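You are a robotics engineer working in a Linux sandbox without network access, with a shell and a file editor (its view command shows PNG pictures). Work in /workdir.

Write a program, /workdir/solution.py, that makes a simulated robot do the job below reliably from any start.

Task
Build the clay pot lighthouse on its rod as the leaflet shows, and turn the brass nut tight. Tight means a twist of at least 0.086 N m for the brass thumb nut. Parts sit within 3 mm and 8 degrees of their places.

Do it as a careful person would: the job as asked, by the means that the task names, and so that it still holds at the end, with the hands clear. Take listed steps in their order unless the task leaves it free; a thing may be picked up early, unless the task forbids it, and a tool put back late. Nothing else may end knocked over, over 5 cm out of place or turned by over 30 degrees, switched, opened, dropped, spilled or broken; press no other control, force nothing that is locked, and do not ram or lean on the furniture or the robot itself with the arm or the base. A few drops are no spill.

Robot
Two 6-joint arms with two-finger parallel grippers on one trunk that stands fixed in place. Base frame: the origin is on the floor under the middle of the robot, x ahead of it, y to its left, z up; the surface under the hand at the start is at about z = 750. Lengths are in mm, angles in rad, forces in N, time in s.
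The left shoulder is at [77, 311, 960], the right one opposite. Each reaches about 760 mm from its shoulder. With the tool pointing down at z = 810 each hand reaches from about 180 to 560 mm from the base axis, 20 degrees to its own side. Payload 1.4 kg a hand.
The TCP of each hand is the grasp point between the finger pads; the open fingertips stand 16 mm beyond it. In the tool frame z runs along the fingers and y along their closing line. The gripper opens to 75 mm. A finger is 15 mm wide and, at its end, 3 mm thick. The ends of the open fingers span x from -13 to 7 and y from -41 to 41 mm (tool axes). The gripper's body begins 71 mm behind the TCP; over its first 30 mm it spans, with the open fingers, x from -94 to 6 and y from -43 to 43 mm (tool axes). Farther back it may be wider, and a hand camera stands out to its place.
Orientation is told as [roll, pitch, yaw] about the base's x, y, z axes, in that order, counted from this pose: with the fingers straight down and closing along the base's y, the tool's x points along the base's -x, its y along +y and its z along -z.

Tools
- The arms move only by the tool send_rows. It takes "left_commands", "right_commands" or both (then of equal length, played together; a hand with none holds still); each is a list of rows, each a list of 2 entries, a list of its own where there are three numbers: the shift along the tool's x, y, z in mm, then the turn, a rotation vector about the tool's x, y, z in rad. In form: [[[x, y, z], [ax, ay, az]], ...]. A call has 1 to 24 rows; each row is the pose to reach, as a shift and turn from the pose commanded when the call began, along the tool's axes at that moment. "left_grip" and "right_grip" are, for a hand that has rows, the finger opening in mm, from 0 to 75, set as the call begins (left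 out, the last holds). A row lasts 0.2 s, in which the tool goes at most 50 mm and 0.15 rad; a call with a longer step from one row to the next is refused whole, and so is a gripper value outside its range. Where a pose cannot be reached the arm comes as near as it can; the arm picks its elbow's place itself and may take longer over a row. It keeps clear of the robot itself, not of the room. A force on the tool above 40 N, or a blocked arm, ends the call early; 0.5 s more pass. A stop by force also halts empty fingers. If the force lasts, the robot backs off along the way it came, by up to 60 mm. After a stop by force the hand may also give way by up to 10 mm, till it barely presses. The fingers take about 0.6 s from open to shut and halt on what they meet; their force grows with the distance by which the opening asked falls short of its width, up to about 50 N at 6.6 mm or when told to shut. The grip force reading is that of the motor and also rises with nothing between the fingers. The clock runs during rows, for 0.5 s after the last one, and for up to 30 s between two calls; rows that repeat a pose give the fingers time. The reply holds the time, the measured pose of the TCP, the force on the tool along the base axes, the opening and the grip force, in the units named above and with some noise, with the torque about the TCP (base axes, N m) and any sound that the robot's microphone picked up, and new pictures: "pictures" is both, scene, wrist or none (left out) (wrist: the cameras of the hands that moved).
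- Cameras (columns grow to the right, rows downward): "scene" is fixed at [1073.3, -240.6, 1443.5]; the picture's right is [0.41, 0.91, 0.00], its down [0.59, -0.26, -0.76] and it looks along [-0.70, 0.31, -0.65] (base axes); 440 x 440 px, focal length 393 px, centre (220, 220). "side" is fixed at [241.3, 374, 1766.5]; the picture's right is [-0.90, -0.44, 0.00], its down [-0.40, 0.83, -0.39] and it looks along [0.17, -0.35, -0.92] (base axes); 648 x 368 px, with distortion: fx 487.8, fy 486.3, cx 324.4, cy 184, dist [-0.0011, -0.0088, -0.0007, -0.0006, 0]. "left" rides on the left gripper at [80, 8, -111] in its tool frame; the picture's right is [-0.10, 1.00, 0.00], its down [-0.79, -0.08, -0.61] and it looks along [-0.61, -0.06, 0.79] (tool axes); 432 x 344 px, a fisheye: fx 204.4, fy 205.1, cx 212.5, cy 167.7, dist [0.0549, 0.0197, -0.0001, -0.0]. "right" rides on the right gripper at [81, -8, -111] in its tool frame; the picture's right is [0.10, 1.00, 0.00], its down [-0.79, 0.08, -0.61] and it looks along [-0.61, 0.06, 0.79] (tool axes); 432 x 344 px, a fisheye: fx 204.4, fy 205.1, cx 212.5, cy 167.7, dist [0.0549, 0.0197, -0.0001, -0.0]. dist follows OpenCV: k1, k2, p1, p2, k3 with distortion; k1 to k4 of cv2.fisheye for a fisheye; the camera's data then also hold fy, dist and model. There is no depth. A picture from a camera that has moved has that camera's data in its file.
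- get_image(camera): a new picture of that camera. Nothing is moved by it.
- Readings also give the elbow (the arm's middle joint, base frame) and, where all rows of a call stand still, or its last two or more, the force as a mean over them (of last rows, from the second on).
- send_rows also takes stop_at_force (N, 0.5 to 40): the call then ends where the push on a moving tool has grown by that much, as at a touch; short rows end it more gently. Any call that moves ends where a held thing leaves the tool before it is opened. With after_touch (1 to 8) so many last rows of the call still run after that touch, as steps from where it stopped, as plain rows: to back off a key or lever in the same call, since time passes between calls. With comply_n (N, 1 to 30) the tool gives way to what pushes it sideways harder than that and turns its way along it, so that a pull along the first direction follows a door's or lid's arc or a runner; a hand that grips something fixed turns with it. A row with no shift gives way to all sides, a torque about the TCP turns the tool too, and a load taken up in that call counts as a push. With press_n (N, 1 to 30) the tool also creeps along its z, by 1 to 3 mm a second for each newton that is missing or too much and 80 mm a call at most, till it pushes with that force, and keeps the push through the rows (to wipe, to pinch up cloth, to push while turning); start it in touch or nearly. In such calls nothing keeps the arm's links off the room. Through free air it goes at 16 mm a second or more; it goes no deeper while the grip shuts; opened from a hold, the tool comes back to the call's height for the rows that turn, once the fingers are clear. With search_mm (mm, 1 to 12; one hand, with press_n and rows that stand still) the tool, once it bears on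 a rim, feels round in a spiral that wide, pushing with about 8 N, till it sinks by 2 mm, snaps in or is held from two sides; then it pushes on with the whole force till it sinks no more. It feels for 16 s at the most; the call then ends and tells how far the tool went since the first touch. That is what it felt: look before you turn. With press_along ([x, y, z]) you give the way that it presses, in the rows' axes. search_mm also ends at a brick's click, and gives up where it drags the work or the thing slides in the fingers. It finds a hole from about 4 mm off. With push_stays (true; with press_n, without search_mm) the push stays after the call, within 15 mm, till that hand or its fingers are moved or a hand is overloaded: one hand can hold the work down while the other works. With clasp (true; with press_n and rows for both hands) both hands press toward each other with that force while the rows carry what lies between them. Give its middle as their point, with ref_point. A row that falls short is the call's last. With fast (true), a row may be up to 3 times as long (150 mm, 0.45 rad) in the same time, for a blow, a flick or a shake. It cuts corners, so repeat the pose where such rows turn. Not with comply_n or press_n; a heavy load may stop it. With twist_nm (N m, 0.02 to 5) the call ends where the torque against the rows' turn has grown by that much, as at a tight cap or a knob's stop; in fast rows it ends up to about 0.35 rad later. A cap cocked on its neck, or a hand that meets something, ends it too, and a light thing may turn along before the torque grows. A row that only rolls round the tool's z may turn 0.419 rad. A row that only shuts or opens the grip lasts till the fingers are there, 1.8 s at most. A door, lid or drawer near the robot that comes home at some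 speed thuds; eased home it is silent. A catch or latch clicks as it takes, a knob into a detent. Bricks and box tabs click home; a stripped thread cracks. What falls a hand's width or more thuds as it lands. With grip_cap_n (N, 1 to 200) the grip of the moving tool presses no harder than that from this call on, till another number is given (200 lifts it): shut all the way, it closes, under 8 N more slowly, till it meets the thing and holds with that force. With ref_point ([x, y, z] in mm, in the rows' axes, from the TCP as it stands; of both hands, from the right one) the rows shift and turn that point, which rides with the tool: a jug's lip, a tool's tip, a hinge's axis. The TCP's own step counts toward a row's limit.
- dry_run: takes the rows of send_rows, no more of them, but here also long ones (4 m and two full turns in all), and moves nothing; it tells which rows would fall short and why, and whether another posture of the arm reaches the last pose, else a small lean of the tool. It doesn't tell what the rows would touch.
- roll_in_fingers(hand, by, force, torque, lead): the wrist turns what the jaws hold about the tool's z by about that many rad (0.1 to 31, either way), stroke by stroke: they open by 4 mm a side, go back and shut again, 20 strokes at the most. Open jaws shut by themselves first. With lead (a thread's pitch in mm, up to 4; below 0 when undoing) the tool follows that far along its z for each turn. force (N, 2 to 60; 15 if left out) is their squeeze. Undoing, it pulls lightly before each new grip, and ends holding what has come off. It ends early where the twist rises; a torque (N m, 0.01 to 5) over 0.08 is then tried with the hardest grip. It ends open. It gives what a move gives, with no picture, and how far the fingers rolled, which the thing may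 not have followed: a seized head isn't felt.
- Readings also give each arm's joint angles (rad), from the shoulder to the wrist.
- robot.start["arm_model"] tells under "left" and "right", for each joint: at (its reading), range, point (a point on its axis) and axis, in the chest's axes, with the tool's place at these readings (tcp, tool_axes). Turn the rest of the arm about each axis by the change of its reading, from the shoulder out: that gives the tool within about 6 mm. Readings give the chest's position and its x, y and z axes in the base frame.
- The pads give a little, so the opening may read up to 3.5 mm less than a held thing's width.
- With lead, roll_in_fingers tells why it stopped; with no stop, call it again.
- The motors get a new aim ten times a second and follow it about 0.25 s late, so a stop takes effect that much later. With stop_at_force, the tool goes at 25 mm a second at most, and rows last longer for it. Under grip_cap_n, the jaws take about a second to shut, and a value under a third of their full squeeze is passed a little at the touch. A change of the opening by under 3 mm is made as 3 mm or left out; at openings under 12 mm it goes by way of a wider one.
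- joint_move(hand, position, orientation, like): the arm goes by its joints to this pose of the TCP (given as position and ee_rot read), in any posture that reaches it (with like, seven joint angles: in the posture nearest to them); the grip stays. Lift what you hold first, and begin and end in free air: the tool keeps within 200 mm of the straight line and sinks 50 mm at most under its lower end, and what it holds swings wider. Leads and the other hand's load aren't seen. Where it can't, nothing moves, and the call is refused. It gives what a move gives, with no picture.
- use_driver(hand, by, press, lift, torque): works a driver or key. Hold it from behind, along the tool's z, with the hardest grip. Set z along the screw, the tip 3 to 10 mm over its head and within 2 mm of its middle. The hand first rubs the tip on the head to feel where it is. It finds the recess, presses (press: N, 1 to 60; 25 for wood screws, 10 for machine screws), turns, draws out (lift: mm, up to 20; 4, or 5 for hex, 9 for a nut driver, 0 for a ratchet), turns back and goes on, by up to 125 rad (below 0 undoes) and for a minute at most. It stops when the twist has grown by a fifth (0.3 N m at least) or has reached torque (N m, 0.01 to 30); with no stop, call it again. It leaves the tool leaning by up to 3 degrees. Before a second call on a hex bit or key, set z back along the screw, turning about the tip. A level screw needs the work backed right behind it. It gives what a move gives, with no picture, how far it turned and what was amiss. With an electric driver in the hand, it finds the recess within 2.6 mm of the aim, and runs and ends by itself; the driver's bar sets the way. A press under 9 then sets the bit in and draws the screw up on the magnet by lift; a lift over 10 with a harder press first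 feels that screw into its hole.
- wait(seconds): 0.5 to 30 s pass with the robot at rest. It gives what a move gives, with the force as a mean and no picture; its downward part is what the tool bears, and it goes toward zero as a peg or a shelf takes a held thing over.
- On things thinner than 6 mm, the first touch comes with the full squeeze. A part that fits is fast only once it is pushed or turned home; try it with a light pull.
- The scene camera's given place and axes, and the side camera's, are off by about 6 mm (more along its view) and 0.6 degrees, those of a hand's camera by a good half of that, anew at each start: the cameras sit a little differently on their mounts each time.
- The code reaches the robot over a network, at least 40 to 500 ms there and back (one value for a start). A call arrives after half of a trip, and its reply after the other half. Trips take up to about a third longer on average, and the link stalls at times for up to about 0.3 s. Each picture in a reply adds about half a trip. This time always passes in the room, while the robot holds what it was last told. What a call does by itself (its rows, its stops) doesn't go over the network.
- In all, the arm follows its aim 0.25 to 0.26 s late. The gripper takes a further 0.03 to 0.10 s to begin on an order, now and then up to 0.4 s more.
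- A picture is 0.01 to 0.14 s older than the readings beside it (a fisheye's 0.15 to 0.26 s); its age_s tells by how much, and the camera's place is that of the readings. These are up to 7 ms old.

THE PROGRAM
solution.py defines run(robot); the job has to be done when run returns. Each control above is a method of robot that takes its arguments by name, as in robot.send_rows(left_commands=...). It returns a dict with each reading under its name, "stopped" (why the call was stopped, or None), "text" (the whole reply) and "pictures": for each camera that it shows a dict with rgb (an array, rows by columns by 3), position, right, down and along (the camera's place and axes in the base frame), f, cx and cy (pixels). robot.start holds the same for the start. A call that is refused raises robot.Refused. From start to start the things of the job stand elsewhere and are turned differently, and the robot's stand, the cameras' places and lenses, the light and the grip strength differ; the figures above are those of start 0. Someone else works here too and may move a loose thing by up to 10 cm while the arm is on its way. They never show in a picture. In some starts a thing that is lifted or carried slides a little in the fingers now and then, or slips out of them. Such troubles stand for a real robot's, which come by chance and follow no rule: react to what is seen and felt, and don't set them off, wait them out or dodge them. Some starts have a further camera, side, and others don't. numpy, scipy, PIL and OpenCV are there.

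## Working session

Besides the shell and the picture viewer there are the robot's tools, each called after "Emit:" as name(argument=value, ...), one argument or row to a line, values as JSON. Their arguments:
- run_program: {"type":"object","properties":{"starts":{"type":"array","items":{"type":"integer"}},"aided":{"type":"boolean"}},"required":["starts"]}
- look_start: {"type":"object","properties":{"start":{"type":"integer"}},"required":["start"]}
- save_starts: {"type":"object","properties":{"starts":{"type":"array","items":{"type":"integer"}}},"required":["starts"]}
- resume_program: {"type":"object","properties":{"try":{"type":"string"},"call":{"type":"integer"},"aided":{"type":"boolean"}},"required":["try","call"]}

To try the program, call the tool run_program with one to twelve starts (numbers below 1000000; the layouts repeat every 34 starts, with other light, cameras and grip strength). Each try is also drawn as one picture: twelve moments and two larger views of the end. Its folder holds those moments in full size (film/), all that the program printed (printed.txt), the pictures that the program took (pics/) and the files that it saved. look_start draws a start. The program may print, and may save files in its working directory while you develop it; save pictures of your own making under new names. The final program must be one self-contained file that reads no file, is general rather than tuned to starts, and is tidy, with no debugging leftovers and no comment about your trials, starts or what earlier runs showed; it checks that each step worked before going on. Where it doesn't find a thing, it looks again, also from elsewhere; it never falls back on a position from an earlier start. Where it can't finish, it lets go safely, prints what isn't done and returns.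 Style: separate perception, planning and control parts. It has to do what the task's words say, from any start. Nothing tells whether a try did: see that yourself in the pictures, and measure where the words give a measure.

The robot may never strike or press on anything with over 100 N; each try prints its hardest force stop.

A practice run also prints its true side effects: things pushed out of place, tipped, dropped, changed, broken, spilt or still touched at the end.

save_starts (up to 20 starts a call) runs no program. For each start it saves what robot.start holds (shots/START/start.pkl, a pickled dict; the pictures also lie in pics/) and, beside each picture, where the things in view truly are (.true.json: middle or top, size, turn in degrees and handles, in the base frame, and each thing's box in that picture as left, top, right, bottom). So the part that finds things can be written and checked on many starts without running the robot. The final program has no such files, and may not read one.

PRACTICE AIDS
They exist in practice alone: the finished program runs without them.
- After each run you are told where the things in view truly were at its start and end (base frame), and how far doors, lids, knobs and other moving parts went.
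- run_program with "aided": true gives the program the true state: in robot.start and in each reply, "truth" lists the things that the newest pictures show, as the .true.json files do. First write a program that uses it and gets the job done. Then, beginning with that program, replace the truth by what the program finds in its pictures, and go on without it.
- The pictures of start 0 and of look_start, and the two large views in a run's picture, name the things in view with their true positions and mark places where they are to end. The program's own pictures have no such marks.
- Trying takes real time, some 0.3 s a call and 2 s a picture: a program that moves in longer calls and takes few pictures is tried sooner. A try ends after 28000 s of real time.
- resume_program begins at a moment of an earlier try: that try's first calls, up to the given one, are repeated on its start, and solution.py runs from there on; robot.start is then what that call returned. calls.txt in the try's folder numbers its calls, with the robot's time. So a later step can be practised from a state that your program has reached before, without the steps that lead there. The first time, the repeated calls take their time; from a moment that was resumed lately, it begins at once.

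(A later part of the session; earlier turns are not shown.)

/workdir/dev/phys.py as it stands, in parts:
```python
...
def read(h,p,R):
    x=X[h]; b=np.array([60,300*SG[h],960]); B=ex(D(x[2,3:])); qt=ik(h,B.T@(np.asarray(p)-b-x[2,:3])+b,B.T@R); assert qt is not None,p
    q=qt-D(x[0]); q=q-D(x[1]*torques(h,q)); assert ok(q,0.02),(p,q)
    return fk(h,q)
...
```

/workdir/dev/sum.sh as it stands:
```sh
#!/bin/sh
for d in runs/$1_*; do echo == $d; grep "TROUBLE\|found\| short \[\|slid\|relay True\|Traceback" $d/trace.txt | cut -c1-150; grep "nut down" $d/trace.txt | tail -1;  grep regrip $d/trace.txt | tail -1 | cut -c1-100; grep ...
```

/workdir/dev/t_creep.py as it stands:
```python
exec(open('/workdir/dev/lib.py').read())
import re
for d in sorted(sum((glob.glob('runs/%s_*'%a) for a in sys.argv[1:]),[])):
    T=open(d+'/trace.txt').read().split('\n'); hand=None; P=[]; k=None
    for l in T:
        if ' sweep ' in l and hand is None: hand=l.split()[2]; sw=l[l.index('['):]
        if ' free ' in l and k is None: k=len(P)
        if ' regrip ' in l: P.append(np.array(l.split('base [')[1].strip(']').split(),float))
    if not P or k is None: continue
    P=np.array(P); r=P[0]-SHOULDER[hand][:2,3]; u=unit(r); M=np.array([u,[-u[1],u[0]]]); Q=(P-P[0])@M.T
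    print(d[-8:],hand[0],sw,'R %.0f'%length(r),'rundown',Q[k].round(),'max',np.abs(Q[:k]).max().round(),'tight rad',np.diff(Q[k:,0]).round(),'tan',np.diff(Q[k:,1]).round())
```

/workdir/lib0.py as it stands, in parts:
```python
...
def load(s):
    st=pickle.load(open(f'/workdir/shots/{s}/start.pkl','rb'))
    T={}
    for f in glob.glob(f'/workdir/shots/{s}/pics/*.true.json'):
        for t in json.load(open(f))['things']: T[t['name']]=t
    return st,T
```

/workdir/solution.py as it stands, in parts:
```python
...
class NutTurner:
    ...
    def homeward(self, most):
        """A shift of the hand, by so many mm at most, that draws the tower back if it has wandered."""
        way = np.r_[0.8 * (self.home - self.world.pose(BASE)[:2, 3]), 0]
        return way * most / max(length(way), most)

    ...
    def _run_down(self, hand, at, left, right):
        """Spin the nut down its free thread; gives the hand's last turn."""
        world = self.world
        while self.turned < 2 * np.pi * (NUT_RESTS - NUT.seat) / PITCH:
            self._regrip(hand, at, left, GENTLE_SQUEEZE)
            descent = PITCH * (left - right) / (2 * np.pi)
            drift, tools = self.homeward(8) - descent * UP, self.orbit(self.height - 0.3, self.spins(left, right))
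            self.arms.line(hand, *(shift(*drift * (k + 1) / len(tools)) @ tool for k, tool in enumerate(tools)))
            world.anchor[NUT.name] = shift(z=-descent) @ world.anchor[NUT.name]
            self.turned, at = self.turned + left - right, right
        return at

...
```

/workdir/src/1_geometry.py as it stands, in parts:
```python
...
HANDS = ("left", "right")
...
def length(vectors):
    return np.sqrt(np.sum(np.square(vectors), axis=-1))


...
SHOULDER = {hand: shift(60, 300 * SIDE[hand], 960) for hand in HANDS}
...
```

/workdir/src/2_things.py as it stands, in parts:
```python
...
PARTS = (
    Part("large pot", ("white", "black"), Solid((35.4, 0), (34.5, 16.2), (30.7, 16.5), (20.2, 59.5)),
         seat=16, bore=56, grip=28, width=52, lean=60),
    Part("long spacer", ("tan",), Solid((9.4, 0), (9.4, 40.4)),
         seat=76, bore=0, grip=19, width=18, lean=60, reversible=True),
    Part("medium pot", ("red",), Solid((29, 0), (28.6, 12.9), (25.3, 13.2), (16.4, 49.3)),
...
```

Emit:
run_program(
  starts=[267,301,244,245,269,263,277,288],
)

```text
start 267: the program ran to its end; ended at 907 s after 514 calls; force stops 0; side effects: none; picture: runs/043_start267/film.png
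truly, at the start (base frame, mm): lighthouse base middle [327.0, 207.0, 866.0], turned -177.0 degrees; large pot middle [481.0, 347.0, 789.0], turned -105.0 degrees; long spacer middle [209.0, -9.0, 779.0], turned -113.0 degrees; medium pot middle [491.0, -248.0, 784.0], turned 89.0 degrees; short spacer middle [248.0, -54.0, 775.0], turned -83.0 degrees; small pot middle [394.0, 431.0, 779.0], turned -93.0 degrees; railed gallery middle [262.0, -138.0, 767.0], turned -101.0 degrees; lantern middle [280.0, 100.0, 772.0], turned -77.0 degrees; lantern roof middle [522.0, 176.0, 768.0], turned -98.0 degrees; brass thumb nut middle [284.0, 18.0, 768.0], turned -78.0 degrees; green project board middle [365.0, 90.0, 754.0], turned -90.0 degrees; statice sprig middle [491.0, 549.0, 793.0], turned 180.0 degrees; seed head middle [506.0, 546.0, 794.0], turned 180.0 degrees; small cotton boll middle [487.0, 559.0, 788.0], turned 180.0 degrees; straw flower middle [520.0, 554.0, 799.0], turned 180.0 degrees; pot lighthouse leaflet middle [665.0, 50.0, 883.0], turned -90.0 degrees
truly, at the end (base frame, mm): lighthouse base middle [334.0, 209.0, 866.0], turned 14.0 degrees; large pot middle [334.0, 209.0, 805.0], turned 11.0 degrees; long spacer middle [334.0, 209.0, 855.0], turned 10.0 degrees; medium pot middle [334.0, 209.0, 855.0], turned -36.0 degrees; short spacer middle [333.0, 209.0, 895.0], turned 95.0 degrees; small pot middle [334.0, 209.0, 894.0], turned -14.0 degrees; railed gallery middle [333.0, 209.0, 922.0], turned 67.0 degrees; lantern middle [334.0, 209.0, 932.0], turned 72.0 degrees; lantern roof middle [334.0, 210.0, 954.0], turned -26.0 degrees; brass thumb nut middle [334.0, 209.0, 972.0], turned -71.0 degrees; statice sprig middle [491.0, 549.0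, 793.0], turned 180.0 degrees; straw flower middle [520.0, 554.0, 799.0], turned 180.0 degrees; bunny tail middle [504.0, 573.0, 799.0], turned 180.0 degrees; mint marker cap middle [557.0, 598.0, 842.0], turned -126.0 degrees; grey marker cap middle [543.0, 614.0, 845.0], turned -116.0 degrees; cotton boll middle [498.0, 587.0, 791.0], turned 180.0 degrees
side camera left out
The lighthouse is built and its nut is tight.

start 301: the program ran to its end; ended at 766 s after 514 calls; force stops 0; side effects: none; picture: runs/043_start301/film.png
truly, at the start (base frame, mm): lighthouse base middle [327.0, 207.0, 866.0], turned -177.0 degrees; large pot middle [481.0, 347.0, 789.0], turned -105.0 degrees; long spacer middle [209.0, -9.0, 779.0], turned -113.0 degrees; medium pot middle [491.0, -248.0, 784.0], turned 89.0 degrees; short spacer middle [248.0, -54.0, 775.0], turned -83.0 degrees; small pot middle [394.0, 431.0, 779.0], turned -93.0 degrees; railed gallery middle [262.0, -138.0, 767.0], turned -101.0 degrees; lantern middle [280.0, 100.0, 772.0], turned -77.0 degrees; lantern roof middle [522.0, 176.0, 768.0], turned -98.0 degrees; brass thumb nut middle [284.0, 18.0, 768.0], turned -78.0 degrees; green project board middle [365.0, 90.0, 754.0], turned -90.0 degrees; pot lighthouse leaflet middle [665.0, 50.0, 883.0], turned -90.0 degrees
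truly, at the end (base frame, mm): lighthouse base middle [337.0, 214.0, 866.0], turned 43.0 degrees; large pot middle [338.0, 213.0, 805.0], turned 40.0 degrees; long spacer middle [337.0, 213.0, 855.0], turned 40.0 degrees; medium pot middle [337.0, 213.0, 855.0], turned -6.0 degrees; short spacer middle [337.0, 214.0, 895.0], turned 122.0 degrees; small pot middle [337.0, 213.0, 894.0], turned 14.0 degrees; railed gallery middle [337.0, 213.0, 922.0], turned 79.0 degrees; lantern middle [337.0, 213.0, 932.0], turned 107.0 degrees; lantern roof middle [337.0, 213.0, 954.0], turned -71.0 degrees; brass thumb nut middle [337.0, 214.0, 972.0], turned -40.0 degrees; statice sprig middle [491.0, 549.0, 793.0], turned 180.0 degrees; seed head middle [506.0, 546.0, 794.0], turned 180.0 degrees; straw flower middle [520.0, 554.0, 799.0], turned 180.0 degrees; bunny tail middle [504.0, 573.0, 799.0], turned 180.0 degrees; berry sprig middle [528.0, 565.0, 795.0], turned 180.0 degrees; mint marker cap middle [557.0, 598.0, 842.0], turned -126.0 degrees
side camera left out
The lighthouse is built and its nut is tight.

start 244: the program ran to its end; ended at 848 s after 502 calls; force stops 0; side effects: none; picture: runs/043_start244/film.png
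truly, at the start (base frame, mm): lighthouse base middle [381.0, -268.0, 866.0], turned -33.0 degrees; large pot middle [600.0, 113.0, 788.0], turned 136.0 degrees; long spacer middle [670.0, -3.0, 779.0], turned 129.0 degrees; medium pot middle [305.0, -118.0, 784.0], turned -28.0 degrees; short spacer middle [172.0, -478.0, 766.0], turned -120.0 degrees; small pot middle [489.0, 140.0, 779.0], turned -59.0 degrees; railed gallery middle [318.0, -373.0, 767.0], turned -143.0 degrees; lantern middle [680.0, -64.0, 772.0], turned -9.0 degrees; lantern roof middle [292.0, 19.0, 766.0], turned 81.0 degrees; brass thumb nut middle [231.0, -395.0, 768.0], turned 134.0 degrees; green project board middle [363.0, -159.0, 754.0], turned -135.0 degrees; pot lighthouse leaflet middle [528.0, -400.0, 883.0], turned -134.0 degrees
truly, at the end (base frame, mm): lighthouse base middle [387.0, -265.0, 866.0], turned -152.0 degrees; large pot middle [387.0, -265.0, 805.0], turned -75.0 degrees; long spacer middle [387.0, -265.0, 855.0], turned 19.0 degrees; medium pot middle [388.0, -265.0, 855.0], turned -159.0 degrees; short spacer middle [387.0, -264.0, 895.0], turned 136.0 degrees; small pot middle [387.0, -264.0, 894.0], turned 160.0 degrees; railed gallery middle [388.0, -264.0, 922.0], turned 150.0 degrees; lantern middle [387.0, -264.0, 932.0], turned -127.0 degrees; lantern roof middle [388.0, -265.0, 954.0], turned -171.0 degrees; brass thumb nut middle [387.0, -265.0, 972.0], turned -68.0 degrees; pot lighthouse leaflet middle [528.0, -400.0, 883.0], turned -134.0 degrees; green project board middle [363.0, -158.0, 754.0], turned -135.0 degrees
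The lighthouse is built and its nut is tight.

start 245: the program ran to its end; ended at 756 s after 532 calls; force stops 0; side effects: none; picture: runs/043_start245/film.png
truly, at the start (base frame, mm): lighthouse base middle [380.0, 175.0, 866.0], turned -78.0 degrees; large pot middle [512.0, 280.0, 789.0], turned -72.0 degrees; long spacer middle [330.0, 31.0, 779.0], turned -73.0 degrees; medium pot middle [578.0, 74.0, 784.0], turned -150.0 degrees; short spacer middle [638.0, -7.0, 775.0], turned -78.0 degrees; small pot middle [399.0, -18.0, 779.0], turned -136.0 degrees; railed gallery middle [364.0, -196.0, 767.0], turned -26.0 degrees; lantern middle [345.0, 352.0, 772.0], turned 138.0 degrees; lantern roof middle [317.0, -102.0, 768.0], turned -148.0 degrees; brass thumb nut middle [537.0, -154.0, 768.0], turned 110.0 degrees; green project board middle [474.0, 36.0, 754.0], turned -89.0 degrees
truly, at the end (base frame, mm): lighthouse base middle [379.0, 178.0, 866.0], turned 148.0 degrees; large pot middle [379.0, 177.0, 805.0], turned 71.0 degrees; long spacer middle [378.0, 178.0, 855.0], turned 175.0 degrees; medium pot middle [379.0, 178.0, 855.0], turned 27.0 degrees; short spacer middle [379.0, 178.0, 895.0], turned 85.0 degrees; small pot middle [378.0, 178.0, 895.0], turned 122.0 degrees; railed gallery middle [379.0, 178.0, 922.0], turned 172.0 degrees; lantern middle [379.0, 178.0, 932.0], turned -117.0 degrees; lantern roof middle [380.0, 178.0, 954.0], turned -2.0 degrees; brass thumb nut middle [379.0, 178.0, 972.0], turned 159.0 degrees; statice sprig middle [591.0, 499.0, 793.0], turned 180.0 degrees; small cotton boll middle [587.0, 509.0, 788.0], turned 180.0 degrees; seed head middle [606.0, 496.0, 794.0], turned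 180.0 degrees; bunny tail middle [604.0, 523.0, 799.0], turned 180.0 degrees; straw flower middle [620.0, 504.0, 799.0], turned 180.0 degrees; cotton boll middle [598.0, 537.0, 791.0], turned 180.0 degrees
side camera left out
The lighthouse is built and its nut is tight.

start 269: the program ran to its end; ended at 956 s after 567 calls; force stops 0; side effects: none; picture: runs/043_start269/film.png
truly, at the start (base frame, mm): lighthouse base middle [359.0, 116.0, 866.0], turned -103.0 degrees; large pot middle [478.0, 264.0, 789.0], turned -11.0 degrees; long spacer middle [311.0, 457.0, 770.0], turned 44.0 degrees; medium pot middle [445.0, -126.0, 784.0], turned 129.0 degrees; short spacer middle [484.0, -225.0, 775.0], turned -138.0 degrees; small pot middle [331.0, 250.0, 779.0], turned 11.0 degrees; railed gallery middle [521.0, 22.0, 767.0], turned 25.0 degrees; lantern middle [605.0, 4.0, 766.0], turned -86.0 degrees; lantern roof middle [278.0, -106.0, 768.0], turned -91.0 degrees; brass thumb nut middle [252.0, 88.0, 768.0], turned -170.0 degrees; green project board middle [415.0, 90.0, 754.0], turned -90.0 degrees; statice sprig middle [541.0, 549.0, 793.0], turned 180.0 degrees; seed head middle [556.0, 546.0, 794.0], turned 180.0 degrees; pot lighthouse leaflet middle [715.0, 50.0, 883.0], turned -90.0 degrees; small cotton boll middle [537.0, 559.0, 788.0], turned 180.0 degrees; straw flower middle [570.0, 554.0, 799.0], turned -180.0 degrees
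truly, at the end (base frame, mm): lighthouse base middle [361.0, 114.0, 866.0], turned -171.0 degrees; large pot middle [361.0, 114.0, 805.0], turned -118.0 degrees; medium pot middle [361.0, 114.0, 855.0], turned 91.0 degrees; small pot middle [361.0, 114.0, 895.0], turned -72.0 degrees; railed gallery middle [361.0, 114.0, 922.0], turned -37.0 degrees; lantern middle [361.0, 114.0, 932.0], turned -92.0 degrees; lantern roof middle [361.0, 115.0, 954.0], turned 18.0 degrees; brass thumb nut middle [361.0, 114.0, 972.0], turned -63.0 degrees; statice sprig middle [541.0, 549.0, 793.0], turned 180.0 degrees; seed head middle [556.0, 546.0, 794.0], turned 180.0 degrees; small cotton boll middle [537.0, 559.0, 788.0], turned 180.0 degrees; straw flower middle [570.0, 554.0, 799.0], turned -180.0 degrees; bunny tail middle [554.0, 573.0, 799.0], turned -180.0 degrees; cotton boll middle [548.0, 588.0, 791.0], turned -180.0 degrees; mint marker cap middle [606.0, 598.0, 842.0], turned -126.0 degrees; grey marker cap middle [593.0, 614.0, 845.0], turned -116.0 degrees
The lighthouse is built and its nut is tight.

start 263: the program ran to its end; ended at 1057 s after 560 calls; force stops 0; side effects: none; picture: runs/043_start263/film.png
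truly, at the start (base frame, mm): lighthouse base middle [388.0, 154.0, 866.0], turned -88.0 degrees; large pot middle [260.0, 157.0, 789.0], turned 133.0 degrees; long spacer middle [366.0, 453.0, 779.0], turned 84.0 degrees; medium pot middle [410.0, -152.0, 784.0], turned -11.0 degrees; short spacer middle [501.0, 6.0, 775.0], turned -105.0 degrees; small pot middle [506.0, 221.0, 779.0], turned 125.0 degrees; railed gallery middle [278.0, -151.0, 767.0], turned 97.0 degrees; lantern middle [310.0, 396.0, 772.0], turned -131.0 degrees; lantern roof middle [345.0, 279.0, 768.0], turned 16.0 degrees; brass thumb nut middle [232.0, 236.0, 768.0], turned -13.0 degrees; green project board middle [358.0, 153.0, 754.0], turned -88.0 degrees; pot lighthouse leaflet middle [655.0, 82.0, 883.0], turned -89.0 degrees; statice sprig middle [491.0, 599.0, 793.0], turned 180.0 degrees; seed head middle [507.0, 596.0, 794.0], turned 180.0 degrees; small cotton boll middle [487.0, 609.0, 788.0], turned 180.0 degrees
truly, at the end (base frame, mm): lighthouse base middle [392.0, 161.0, 866.0], turned 138.0 degrees; large pot middle [393.0, 161.0, 805.0], turned -9.0 degrees; medium pot middle [392.0, 161.0, 855.0], turned -121.0 degrees; small pot middle [392.0, 161.0, 894.0], turned -106.0 degrees; railed gallery middle [392.0, 161.0, 922.0], turned -67.0 degrees; lantern middle [392.0, 161.0, 932.0], turned -77.0 degrees; lantern roof middle [392.0, 161.0, 954.0], turned 55.0 degrees; brass thumb nut middle [392.0, 161.0, 972.0], turned -122.0 degrees; statice sprig middle [491.0, 599.0, 793.0], turned 180.0 degrees; seed head middle [507.0, 596.0, 794.0], turned 180.0 degrees; straw flower middle [521.0, 604.0, 799.0], turned 180.0 degrees; small cotton boll middle [487.0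, 609.0, 788.0], turned 180.0 degrees; green project board middle [358.0, 153.0, 754.0], turned -88.0 degrees; bunny tail middle [504.0, 623.0, 799.0], turned 180.0 degrees; mint marker cap middle [557.0, 648.0, 842.0], turned -126.0 degrees; dried flower pot middle [513.0, 612.0, 770.0], turned 180.0 degrees
The lighthouse is built and its nut is tight.

start 277: the program ran to its end; ended at 852 s after 536 calls; force stops 0; side effects: none; picture: runs/043_start277/film.png
truly, at the start (base frame, mm): lighthouse base middle [540.0, -93.0, 866.0], turned 90.0 degrees; large pot middle [383.0, 325.0, 789.0], turned -149.0 degrees; long spacer middle [228.0, -82.0, 770.0], turned 31.0 degrees; medium pot middle [481.0, -250.0, 784.0], turned -118.0 degrees; short spacer middle [562.0, -236.0, 775.0], turned 171.0 degrees; small pot middle [400.0, 112.0, 779.0], turned -153.0 degrees; railed gallery middle [402.0, -66.0, 767.0], turned -165.0 degrees; lantern middle [384.0, 189.0, 772.0], turned 40.0 degrees; lantern roof middle [565.0, 160.0, 768.0], turned 91.0 degrees; brass thumb nut middle [257.0, 10.0, 768.0], turned 21.0 degrees; statice sprig middle [541.0, 499.0, 793.0], turned 180.0 degrees; green project board middle [424.0, 49.0, 754.0], turned -91.0 degrees; seed head middle [556.0, 496.0, 794.0], turned 180.0 degrees; bunny tail middle [554.0, 523.0, 799.0], turned 180.0 degrees; straw flower middle [570.0, 504.0, 799.0], turned 180.0 degrees; cotton boll middle [548.0, 537.0, 791.0], turned 180.0 degrees
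truly, at the end (base frame, mm): lighthouse base middle [550.0, -87.0, 866.0], turned -58.0 degrees; large pot middle [550.0, -86.0, 805.0], turned 49.0 degrees; long spacer middle [550.0, -87.0, 855.0], turned -155.0 degrees; medium pot middle [550.0, -87.0, 855.0], turned 108.0 degrees; short spacer middle [550.0, -87.0, 895.0], turned 66.0 degrees; small pot middle [550.0, -87.0, 895.0], turned 53.0 degrees; railed gallery middle [550.0, -87.0, 922.0], turned 36.0 degrees; lantern middle [550.0, -87.0, 932.0], turned -133.0 degrees; lantern roof middle [551.0, -87.0, 954.0], turned -128.0 degrees; brass thumb nut middle [550.0, -87.0, 972.0], turned 14.0 degrees; statice sprig middle [541.0, 499.0, 793.0], turned 180.0 degrees; straw flower middle [570.0, 504.0, 799.0], turned 180.0 degrees; bunny tail middle [554.0, 523.0, 799.0], turned 180.0 degrees; grey marker cap middle [593.0, 564.0, 845.0], turned -116.0 degrees; mint marker cap middle [607.0, 548.0, 842.0], turned -126.0 degrees; dried flower pot middle [563.0, 512.0, 770.0], turned 180.0 degrees
The lighthouse is built and its nut is tight.

start 288: the program ran to its end; ended at 884 s after 539 calls; force stops 0; side effects: none; picture: runs/043_start288/film.png
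truly, at the start (base frame, mm): lighthouse base middle [542.0, 98.0, 866.0], turned 0.0 degrees; large pot middle [469.0, 218.0, 789.0], turned -77.0 degrees; long spacer middle [504.0, 490.0, 779.0], turned 12.0 degrees; medium pot middle [419.0, -184.0, 784.0], turned 62.0 degrees; short spacer middle [564.0, -197.0, 775.0], turned -96.0 degrees; small pot middle [375.0, 392.0, 779.0], turned 61.0 degrees; railed gallery middle [324.0, 64.0, 767.0], turned 128.0 degrees; lantern middle [357.0, 297.0, 772.0], turned 139.0 degrees; lantern roof middle [439.0, 75.0, 768.0], turned -102.0 degrees; brass thumb nut middle [276.0, 228.0, 759.0], turned 112.0 degrees; green project board middle [467.0, 141.0, 754.0], turned -90.0 degrees
truly, at the end (base frame, mm): lighthouse base middle [544.0, 96.0, 866.0], turned -116.0 degrees; large pot middle [545.0, 97.0, 805.0], turned -178.0 degrees; medium pot middle [545.0, 96.0, 855.0], turned -18.0 degrees; small pot middle [545.0, 96.0, 895.0], turned -134.0 degrees; railed gallery middle [545.0, 96.0, 923.0], turned 0.0 degrees; lantern middle [545.0, 96.0, 933.0], turned -41.0 degrees; lantern roof middle [544.0, 96.0, 955.0], turned 99.0 degrees; brass thumb nut middle [544.0, 96.0, 972.0], turned 150.0 degrees; green project board middle [467.0, 141.0, 754.0], turned -90.0 degrees; statice sprig middle [591.0, 599.0, 793.0], turned 180.0 degrees; seed head middle [607.0, 596.0, 794.0], turned 180.0 degrees; small cotton boll middle [587.0, 609.0, 788.0], turned 180.0 degrees; straw flower middle [621.0, 604.0, 799.0], turned 180.0 degrees; bunny tail middle [604.0, 623.0, 799.0], turned 180.0 degrees; cotton boll middle [598.0, 637.0, 791.0], turned 180.0 degrees; dried flower pot middle [613.0, 612.0, 770.0], turned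 180.0 degrees
The lighthouse is built and its nut is tight.
```

```bash
cd /workdir; sh dev/sum.sh 043 | cut -c1-170 | uniq -c -f1 | head -90; python3 dev/t_creep.py 042 043 | cut -c1-170; grep -h "regrip" runs/043_start267/trace.txt | sed 's/.*base//' | tr '\n' ' '
```

```text
      1 == runs/043_start244
      1 346/503 nut down [-0.7  0.8 -0.9] first turn 37.0
      1 490/825 regrip [ 1.2  1.3 -0.2] nut [ -0.9   0.6 205.6] [True, True] base [ 382.2 -269.1]
      1 [0.19 0.28] 13.2 [0.26 0.38] 12.5 [0.27 0.34] 11.3 20
      1 == runs/043_start245
      1 372/436 nut down [-0.1  0.9 -0.5] first turn 69.0
      1 521/738 regrip [ 2.1 -0.4 -0.5] nut [ -0.3   0.7 205.5] [True, True] base [367.9 168.8]
      1 [ 0.12 -0.01] 14.0 [0.21 0.34] 13.9 [0.42 0.41] 13.5 20
      1 == runs/043_start263
      1 353/583 TROUBLE the nut does not come onto the rod's tip
      1 375/624 found {'brass thumb nut': [[0.0, 0.0, 1.0], [394.6, -31.2, 759.1]]}
      1 409/676 nut down [-0.3  0.5 -1.1] first turn 69.0
      1 548/1033 regrip [2.8 0.3 1.1] nut [ -0.3  -0.6 205. ] [True, True] base [387.4 156.5]
      1 [0.37 0.28] 13.3 [0.32 0.4 ] 14.5 [0.22 0.38] 13.7 20
      1 == runs/043_start267
      1 350/536 nut down [-1.   0.3 -0.8] first turn 69.0
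      1 501/882 regrip [0.2 2.2 0.1] nut [  0.6  -0.1 205.7] [True, True] base [328.7 213.1]
      1 [0.19 0.4 ] 11.5 [0.3  0.33] 10.7 [0.29 0.26] 13.1 20
      1 == runs/043_start269
      1 270/414 slid in the fingers
      1 303/445 short ['right hand out of reach, approached as far as the arm can: row 1 (row 1: joint 4 at its end (1 is at the shoulder); short by 3.0 mm an
      1 303/445 TROUBLE the right arm fell short
      1 320/479 found {'lantern': [[-0.6, 0.8, 0.0], [413.2, -41.0, 771.6]]}
      1 418/617 nut down [-1.6  0.1 -2.8] first turn 50.0
      1 555/933 regrip [ 1.  -0.2  1.6] nut [  0.3  -0.3 205.4] [True, True] base [359.4 115.3]
      1 [0.08 0.11] 14.1 [0.23 0.34] 12.3 [0.36 0.33] 12.8 19
      1 == runs/043_start277
      1 324/438 nut down [-1.1 -0.  -1.1] first turn 31.0
      1 523/829 regrip [ 1.6  1.1 -0.9] nut [ -0.5  -0.1 205.2] [True, True] base [543.8 -89.1]
      1 [0.37 0.27] 12.0 [0.25 0.38] 13.2 [0.27 0.25] 11.9 28
      1 == runs/043_start288
      1 374/523 nut down [-0.6  0.6 -0.8] first turn 25.0
      1 526/860 regrip [ 3.2  2.4 -3.9] nut [  0.   -0.6 206.3] [True, True] base [538.6 102.3]
      1 [0.28 0.37] 13.2 [0.07 0.27] 11.8 [0.04 0.24] 12.9 23
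      1 == runs/043_start301
      1 224/289 TROUBLE the left arm stopped: stopped in row 10 (left hand): the held thing left the tool; the commanded pose is now the measured one
      1 230/293 found {'railed gallery': [[-0.0, 0.0, 1.0], [417.1, 10.0, 759.1]]}
      1 237/307 found {'railed gallery': [[-0.0, -0.0, 1.0], [418.4, 9.1, 759.2]]}
      1 354/447 nut down [-0.8 -0.  -0.8] first turn 75.0
      1 501/747 regrip [ 4.4  3.5 -0.7] nut [  0.2   0.1 205.3] [True, True] base [335.6 210.6]
      1 [0.03 0.36] 14.0 [0.4  0.44] 12.2 [0.27 0.42] 11.3 20
start209 r [ 68. -22.] R 521 rundown [-0. -2.] max 4.0 tight rad [] tan []
start220 l [ 30. -75.] R 517 rundown [-6. -4.] max 8.0 tight rad [0. 0.] tan [-1.  0.]
start243 r [ 60. -15.] R 541 rundown [-3.  0.] max 4.0 tight rad [0.] tan [-0.]
start248 r [ 82. -15.] R 518 rundown [-3. -0.] max 3.0 tight rad [4.] tan [2.]
start254 l [ 30. -75.] R 513 rundown [-3. -1.] max 6.0 tight rad [] tan []
start264 l [ 30. -90.] R 484 rundown [-1. -0.] max 2.0 tight rad [0. 1.] tan [-1. -1.]
start267 l [ 50. -80.] R 284 rundown [-32.  -7.] max 33.0 tight rad [] tan []
start271 l [ 15. -82.] R 513 rundown [-1.  2.] max 6.0 tight rad [0.] tan [0.]
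start244 r [ 72. -58.] R 321 rundown [ 1. -4.] max 8.0 tight rad [1. 1.] tan [0. 0.]
start245 l [ 46. -84.] R 341 rundown [-8. -2.] max 19.0 tight rad [1. 1.] tan [-1. -1.]
start263 l [ 39. -91.] R 357 rundown [-1.  3.] max 10.0 tight rad [1. 2.] tan [-0.  0.]
start267 l [ 50. -80.] R 285 rundown [-6. -1.] max 15.0 tight rad [2. 1.] tan [ 2. -0.]
start269 l [ 35. -95.] R 352 rundown [-2. -3.] max 5.0 tight rad [1.] tan [-0.]
start277 r [ 68. -22.] R 527 rundown [1. 1.] max 4.0 tight rad [-1.  1.] tan [ 0. -0.]
start288 l [ 30. -75.] R 518 rundown [-3. -2.] max 5.0 tight rad [2.] tan [3.]
start301 l [ 50. -80.] R 286 rundown [-0. -2.] max 14.0 tight rad [0. 4.] tan [0. 4.]
 [331.4 211.8]  [327.8 212. ]  [326.4 211.2]  [325.7 211.5]  [325.6 211.2]  [322.3 212. ]  [320.2 211.3]  [320.6 210.7]  [320.1 210.7]  [318.8 211.2]  [318.4 211.4]  [317.1 212.8]  [316.3 211.7]  [315.8 211.2]  [315.2 211.1]  [314.9 210.9]  [320.1 212.1]  [325.5 212.5]  [328.1 213.3]  [328.7 213.1] 
```

View /workdir/runs/043_start267/film.png

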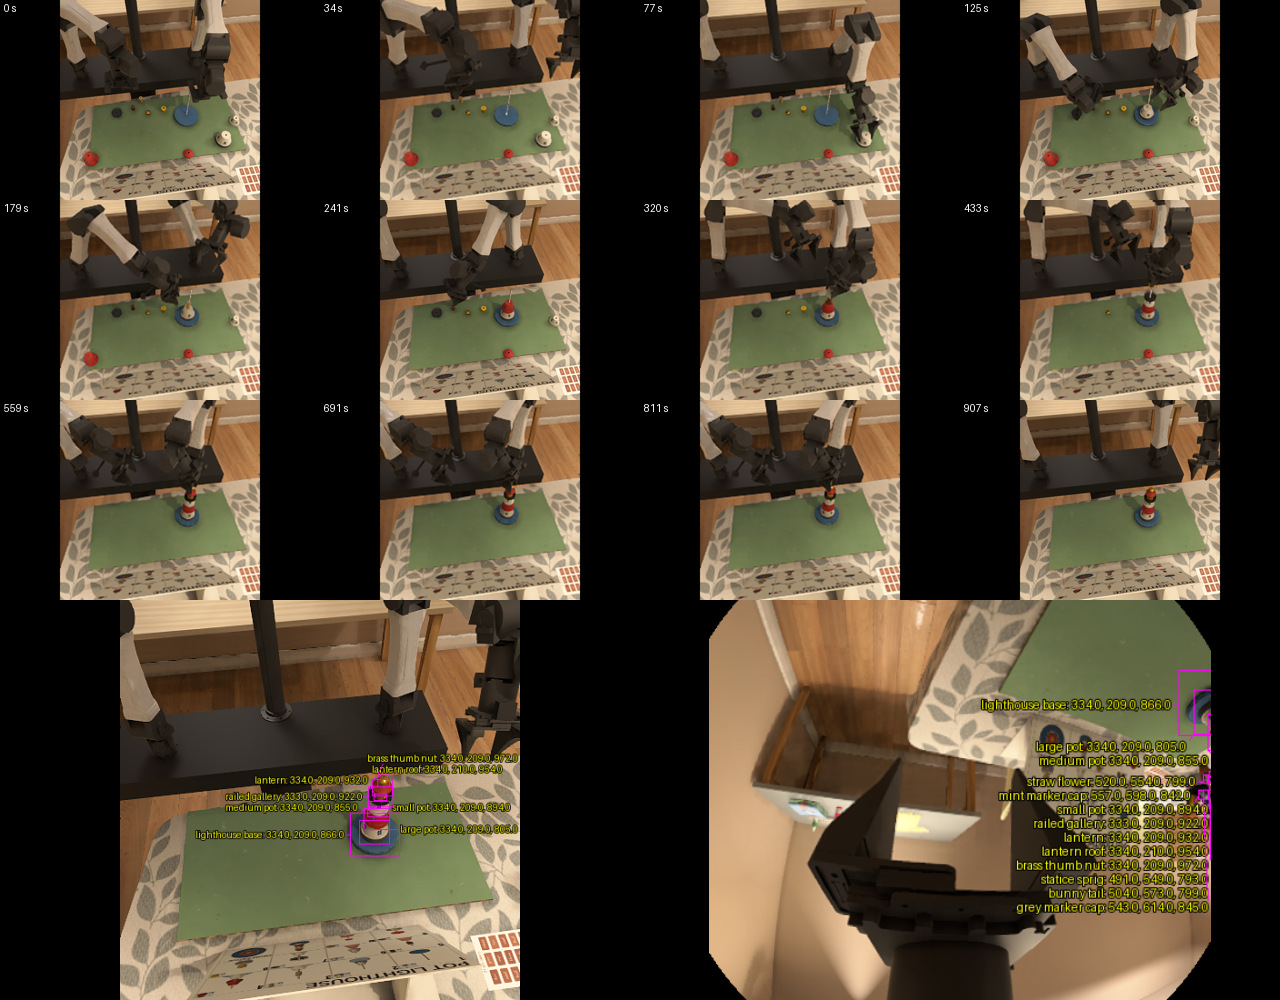

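```bash
cd /workdir && grep "twist\|free" runs/043_start288/trace.txt | cut -c1-100; echo; awk -F/ '$1>=285 && $1<=335' runs/043_start269/trace.txt | cut -c1-230; echo;  awk -F/ '$1>=315 && $1<=410' runs/043_start263/trace.txt | cut -c1-170
```

```text
512/836 free [[0.01, 0.03, 0.0, 0.01], [0.04, 0.05, 0.0, 0.01]]
519/848 twist [0.1  0.18] 16.1
520/850 twist [0.14 0.21] 14.3
521/851 twist [0.19 0.3 ] 13.5
522/853 twist [0.13 0.33] 12.7
530/867 twist [0.19 0.4 ] 12.8
531/869 twist [0.28 0.37] 13.2
532/871 twist [0.07 0.27] 11.8
533/873 twist [0.04 0.24] 12.9

292/435 rod -0.3
292/435 align [ 1.5 -1.9 -4.2] sd [1.17 0.63 0.97] [True, True] tilt [ 1.7 -1.1]
294/435 rod -0.3
294/435 align [ 1.4 -2.  -4.7] sd [1.26 0.64 1.01] [True, True] tilt [ 2.9 -0.6]
296/435 rod -0.0
296/435 align [ 1.9 -1.9 -4.9] sd [1.32 0.66 1.03] [True, True] tilt [5.2 0.2]
298/435 rod -0.1
298/435 align [ 2.8 -1.6 -4.9] sd [1.42 0.7  1.04] [True, True] tilt [7.6 1.1]
299/442 past -9.4 [-1.0, -1.1, 2.7]
303/445 short ['right hand out of reach, approached as far as the arm can: row 1 (row 1: joint 4 at its end (1 is at the shoulder); short by 3.0 mm and 0.07 rad)']
303/445 TROUBLE the right arm fell short
307/452 set down lantern [[  0.5  -0.9   0. ]
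320/479 offers [('lantern', [np.float64(0.02), np.float64(1.11)])]
320/479 found {'lantern': [[-0.6, 0.8, 0.0], [413.2, -41.0, 771.6]]}
320/479 grasp lantern right lean 52 cost 5.0 open 52 relay False at [413. -41. 778.] z [-0.4  0.5 -0.8]
323/484 confirm lantern merit 1.11 near 1.14 axis [-0.55  0.84  0.02] was [-0.57  0.82  0.01] off [ 0.2 -0.   0.5]
325/488 at grasp [ 1.5  6.6 -3. ] True
328/494 width 25.1 error [-0.1 -1.4  0.2]
329/495 width 24.3 error [-1.  -1.5  0.2]
334/505 rod -0.0
334/505 over rod [0.9 3.3 7. ] hold [ 1.71 -0.23 -0.35 -0.    0.   -0.  ] ['base', 'brass', 'lante', 'lante', 'raile']

316/536 over rod [-0.2  3.2  3.3] hold [ 1.33  0.08 -0.82 -0.   -0.05  0.  ] ['base', 'brass', 'lante', 'raile']
325/547 align [0.8 0.3 3.1] sd [0.42 1.66 0.53] [True, True] tilt [-0.  -0.1]
328/553 nut felt [-0.2 -1.7 -4.3]
330/553 nut seen [-0.3 -1.3 -4.7]
336/560 align [ 0.8  0.4 -1.1] sd [0.4  1.62 0.5 ] [True, True] tilt [0.4 0. ]
340/568 nut felt [-1.2 -2.3 -4.3]
342/568 nut seen [-1.2 -2.  -4.8]
347/574 align [ 0.7  0.6 -1.3] sd [0.39 1.62 0.49] [True, True] tilt [0.6 0.2]
350/580 nut felt [-1.8 -2.3 -4.7]
352/580 nut seen [-1.6 -2.1 -4.9]
353/583 TROUBLE the nut does not come onto the rod's tip
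357/592 set down brass thumb nut [[  0.    0.    1. ]
375/624 offers [('brass thu', [np.float64(0.13), np.float64(0.11), np.float64(1.01)])]
375/624 found {'brass thumb nut': [[0.0, 0.0, 1.0], [394.6, -31.2, 759.1]]}
375/624 grasp brass thumb nut left lean 36 cost 0.2 open 50 relay False at [395. -31. 778.] z [ 0.4 -0.4 -0.8]
378/632 confirm brass thumb nut merit 1.02 near 1.04 axis [ 0. -0.  1.] was [ 0. -0.  1.] off [ 0.2  0.3 -0.1]
380/637 at grasp [ 1.2 -1.  -5. ] True
382/642 width 22.1 error [-1.4  1.5 -1. ]
383/644 width 21.4 error [-1.4  1.5 -1.1]
388/653 over rod [ 0.5 -1.1  4.5] hold [-0.57  0.04 -0.04 -0.   -0.03  0.  ] ['base', 'brass', 'lante', 'raile']
393/659 align [ 2.   0.2 -0.8] sd [0.46 0.43 0.34] [True, True] tilt [-0.3 -0. ]
396/662 align [1.7 0.2 0.3] sd [0.54 0.49 0.36] [True, True] tilt [-0.  -0.2]
399/664 align [ 1.6 -0.6  0.4] sd [0.51 0.46 0.34] [True, True] tilt [-0.3 -0.1]
402/667 align [ 1.  -0.5  1.4] sd [0.48 0.44 0.33] [True, True] tilt [-0.2 -0.2]
407/676 nut felt [-1.1  0.6 -1.2]
409/676 nut seen [-0.3  0.5 -1.1]
409/676 nut down [-0.3  0.5 -1.1] first turn 69.0
```

```bash
cd /workdir && cat > /tmp/d4.py <<'E'
exec(open('/workdir/dev/t_plan.py').read().split("if __name__")[0])
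st,T=load(32)
for n,t in T.items(): print(n,t['centre'],t['size'],t['tilt'],t['yaw'])
for s in range(34):
    st,T=load(s); R=[(round(min(length(np.array(T[p.name]['centre'][:2])-SHOULDER[h][:2,3]) for h in HANDS)),p.name) for p in PARTS if p.name in T]
    print(s,max(R),end='; ')
E
python3 /tmp/d4.py; ls runs | grep -E "start(32|66|100|134|168|202|236)$"; ls shots/32/pics; sed -n 190,225p src/2_things.py
```

```text
lighthouse base [456.0, -186.0, 866.0] [120.0, 120.0, 213.0] 0 -1.0
large pot [594.0, 370.0, 789.0] [71.0, 71.0, 60.0] 0 -75.0
long spacer [362.0, 214.0, 759.0] [19.0, 19.0, 41.0] 90 -90.0
medium pot [618.0, -230.0, 784.0] [59.0, 59.0, 50.0] 0 -32.0
short spacer [463.0, -11.0, 775.0] [19.0, 19.0, 32.0] 0 -155.0
small pot [470.0, 76.0, 779.0] [47.0, 47.0, 40.0] 0 12.0
railed gallery [410.0, -42.0, 767.0] [52.0, 52.0, 16.0] 0 92.0
lantern [594.0, 205.0, 772.0] [26.0, 26.0, 26.0] 0 -166.0
lantern roof [483.0, -84.0, 768.0] [42.0, 42.0, 18.0] 0 88.0
brass thumb nut [760.0, 79.0, 760.0] [23.0, 23.0, 18.0] 143 42.0
green project board [565.0, 79.0, 754.0] [700.0, 340.0, 9.0] 0 -90.0
0 (601, 'long spacer'); 1 (412, 'large pot'); 2 (553, 'lantern'); 3 (582, 'lantern roof'); 4 (673, 'lantern roof'); 5 (524, 'lantern roof'); 6 (678, 'long spacer'); 7 (648, 'short spacer'); 8 (462, 'lantern roof'); 9 (575, 'lantern roof'); 10 (468, 'medium pot'); 11 (359, 'long spacer'); 12 (515, 'lantern roof'); 13 (572, 'railed gallery'); 14 (559, 'short spacer'); 15 (522, 'small pot'); 16 (514, 'short spacer'); 17 (619, 'railed gallery'); 18 (620, 'brass thumb nut'); 19 (551, 'long spacer'); 20 (578, 'brass thumb nut'); 21 (497, 'lantern'); 22 (622, 'brass thumb nut'); 23 (527, 'brass thumb nut'); 24 (443, 'large pot'); 25 (530, 'short spacer'); 26 (541, 'lantern roof'); 27 (666,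 'long spacer'); 28 (664, 'lantern'); 29 (478, 'lantern roof'); 30 (544, 'lantern roof'); 31 (620, 'lantern'); 32 (734, 'brass thumb nut'); 33 (531, 'short spacer'); 039_start32
040_start202
000_left.json
000_left.png
000_left.true.json
000_right.json
000_right.png
000_right.true.json
000_scene.json
000_scene.png
000_scene.true.json
000_side.json
000_side.png
000_side.true.json

PARTS = (
    Part("large pot", ("white", "black"), Solid((35.4, 0), (34.5, 16.2), (30.7, 16.5), (20.2, 59.5)),
         seat=16, bore=56, grip=28, width=52, lean=60),
    Part("long spacer", ("tan",), Solid((9.4, 0), (9.4, 40.4)),
         seat=76, bore=0, grip=19, width=18, lean=60, reversible=True),
    Part("medium pot", ("red",), Solid((29, 0), (28.6, 12.9), (25.3, 13.2), (16.4, 49.3)),
         seat=71, bore=45, grip=22, width=43, lean=58),
    Part("short spacer", ("brown",), Solid((9.3, 0), (9.3, 31.1)),
         seat=121, bore=0, grip=9, width=18, lean=44, reversible=True),
    Part("small pot", ("white",), Solid((23.7, 0), (23.1, 10.6), (20.3, 10.9), (13.5, 39.8)),
         seat=116, bore=36, grip=2.2, width=46, lean=46, back=4),
    Part("railed gallery", ("black",), Railed(25.8, 4.0, 14.4),
         seat=156, bore=0, grip=2.2, width=51, lean=36),
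    Part("lantern", ("yellow",), Solid((12.6, 0), (12.6, 25.7)),
         seat=161, bore=0, grip=11, width=24.5, lean=40, reversible=True),
    Part("lantern roof", ("red",), Solid((20.7, 0), (20.8, 7.4), (4.5, 17.5)),
         seat=187, bore=0, grip=2.0, width=40.5, lean=36),
    Part("brass thumb nut", ("brass", "olive"), Solid((7, 0), (11.5, 2), (11.6, 11.2), (6.5, 16.1), (1.3, 17.9)),
         seat=205, bore=0, grip=2.0, width=22, lean=36),
)
NUT = PARTS[-1]
NUT_MOUTH = np.vstack([(0, 0, 0.8), 5.8 * turn(Z, np.arange(8) * np.pi / 4)[:, :3, 0]])     # its hole, and round it
ROD_TOP = 213.0
DISC = Solid((59.9, 0), (59.9, 14.6))
ROD = Solid((2.6, 0), (2.6, ROD_TOP))
STAND = Solid(*DISC.profile, (ROD.radius, DISC.height + 0.2), (ROD.radius, ROD_TOP))
STAND.skin = DISC.skin      # the rod has no colour of its own
BASE = "base"
SHAPES = {BASE: DISC, **{part.name: part.shape for part in PARTS}}
COLOURS = {BASE: ("blue",), **{part.name: part.colours for part in PARTS}}
REVERSIBLE = {part.name for part in PARTS if part.reversible}
BOARD_TOP, TABLE_TOP = 759.0, 750.0
BOARD_HALF = np.array([170.0, 350.0])     # its x points away from the robot
BOARD = Lines([(*(BOARD_HALF * corner), 0) for corner in ((1, 1), (-1, 1), (-1, -1), (1, -1), (1, 1))])
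BOARD_SLAB = Box((*-BOARD_HALF, -40), (*BOARD_HALF, 0))
```

View /workdir/runs/040_start202/film.png

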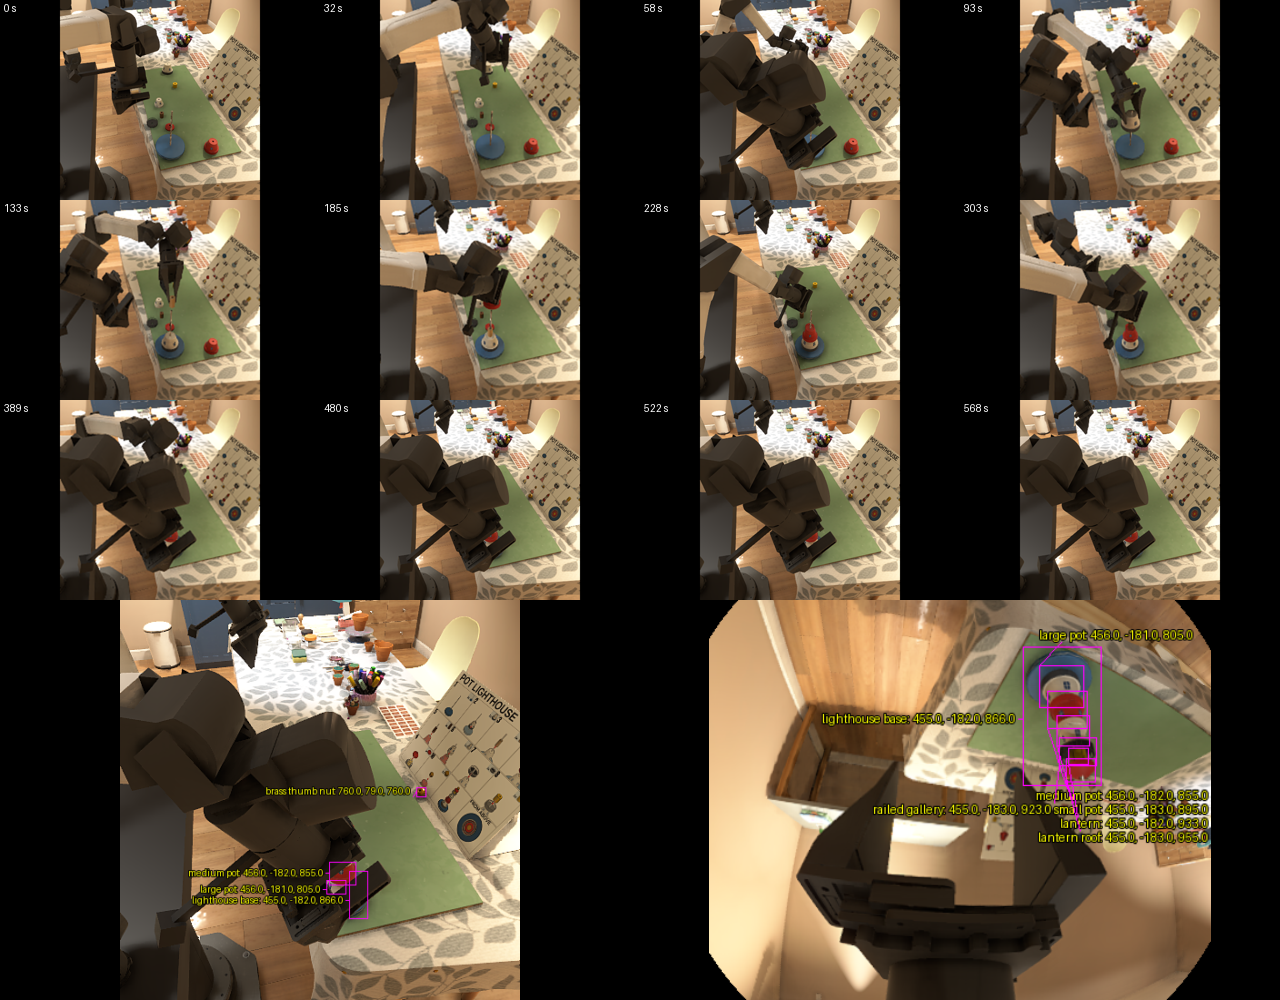

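```bash
cd /workdir && sed -i 's/self.homeward(8)/self.homeward(0.01)/' solution.py && grep -c "homeward(0.01)" solution.py
```

```text
1
```

Emit:
run_program(
  starts=[267,301],
)

```text
start 267: the program ran to its end; ended at 893 s after 510 calls; force stops 0; side effects: none; picture: runs/044_start267/film.png
truly, at the start (base frame, mm): lighthouse base middle [327.0, 207.0, 866.0], turned -177.0 degrees; large pot middle [481.0, 347.0, 789.0], turned -105.0 degrees; long spacer middle [209.0, -9.0, 779.0], turned -113.0 degrees; medium pot middle [491.0, -248.0, 784.0], turned 89.0 degrees; short spacer middle [248.0, -54.0, 775.0], turned -83.0 degrees; small pot middle [394.0, 431.0, 779.0], turned -93.0 degrees; railed gallery middle [262.0, -138.0, 767.0], turned -101.0 degrees; lantern middle [280.0, 100.0, 772.0], turned -77.0 degrees; lantern roof middle [522.0, 176.0, 768.0], turned -98.0 degrees; brass thumb nut middle [284.0, 18.0, 768.0], turned -78.0 degrees; green project board middle [365.0, 90.0, 754.0], turned -90.0 degrees; statice sprig middle [491.0, 549.0, 793.0], turned 180.0 degrees; seed head middle [506.0, 546.0, 794.0], turned 180.0 degrees; small cotton boll middle [487.0, 559.0, 788.0], turned 180.0 degrees; straw flower middle [520.0, 554.0, 799.0], turned 180.0 degrees; pot lighthouse leaflet middle [665.0, 50.0, 883.0], turned -90.0 degrees
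truly, at the end (base frame, mm): lighthouse base middle [312.0, 207.0, 866.0], turned 36.0 degrees; large pot middle [313.0, 207.0, 805.0], turned 33.0 degrees; long spacer middle [312.0, 208.0, 855.0], turned 37.0 degrees; medium pot middle [312.0, 208.0, 855.0], turned -8.0 degrees; short spacer middle [312.0, 207.0, 895.0], turned 124.0 degrees; small pot middle [312.0, 207.0, 895.0], turned 17.0 degrees; railed gallery middle [312.0, 207.0, 922.0], turned 98.0 degrees; lantern middle [312.0, 207.0, 932.0], turned 94.0 degrees; lantern roof middle [312.0, 207.0, 954.0], turned 4.0 degrees; brass thumb nut middle [312.0, 207.0, 972.0], turned -29.0 degrees; statice sprig middle [491.0, 549.0, 793.0], turned 180.0 degrees; straw flower middle [520.0, 554.0, 799.0], turned 180.0 degrees; bunny tail middle [504.0, 573.0, 799.0], turned 180.0 degrees; mint marker cap middle [557.0, 598.0, 842.0], turned -126.0 degrees; grey marker cap middle [543.0, 614.0, 845.0], turned -116.0 degrees; cotton boll middle [498.0, 587.0, 791.0], turned 180.0 degrees
side camera left out
The lighthouse is built and its nut is tight.

start 301: the program ran to its end; ended at 685 s after 463 calls; force stops 0; side effects: none; picture: runs/044_start301/film.png
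truly, at the start (base frame, mm): lighthouse base middle [327.0, 207.0, 866.0], turned -177.0 degrees; large pot middle [481.0, 347.0, 789.0], turned -105.0 degrees; long spacer middle [209.0, -9.0, 779.0], turned -113.0 degrees; medium pot middle [491.0, -248.0, 784.0], turned 89.0 degrees; short spacer middle [248.0, -54.0, 775.0], turned -83.0 degrees; small pot middle [394.0, 431.0, 779.0], turned -93.0 degrees; railed gallery middle [262.0, -138.0, 767.0], turned -101.0 degrees; lantern middle [280.0, 100.0, 772.0], turned -77.0 degrees; lantern roof middle [522.0, 176.0, 768.0], turned -98.0 degrees; brass thumb nut middle [284.0, 18.0, 768.0], turned -78.0 degrees; green project board middle [365.0, 90.0, 754.0], turned -90.0 degrees; pot lighthouse leaflet middle [665.0, 50.0, 883.0], turned -90.0 degrees
truly, at the end (base frame, mm): lighthouse base middle [287.0, 190.0, 866.0], turned 70.0 degrees; large pot middle [288.0, 190.0, 805.0], turned 60.0 degrees; long spacer middle [287.0, 190.0, 855.0], turned 82.0 degrees; medium pot middle [287.0, 190.0, 855.0], turned 23.0 degrees; short spacer middle [287.0, 191.0, 896.0], turned 156.0 degrees; small pot middle [287.0, 191.0, 895.0], turned 49.0 degrees; railed gallery middle [287.0, 191.0, 923.0], turned 130.0 degrees; lantern middle [287.0, 191.0, 933.0], turned 144.0 degrees; lantern roof middle [286.0, 191.0, 955.0], turned 78.0 degrees; brass thumb nut middle [287.0, 190.0, 973.0], turned 116.0 degrees; statice sprig middle [491.0, 549.0, 793.0], turned 180.0 degrees; seed head middle [506.0, 546.0, 794.0], turned 180.0 degrees; straw flower middle [520.0, 554.0, 799.0], turned 180.0 degrees; bunny tail middle [504.0, 573.0, 799.0], turned 180.0 degrees; berry sprig middle [528.0, 565.0, 795.0],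 turned 180.0 degrees; mint marker cap middle [557.0, 598.0, 842.0], turned -126.0 degrees
side camera left out
The lighthouse is built and its nut is tight.
```

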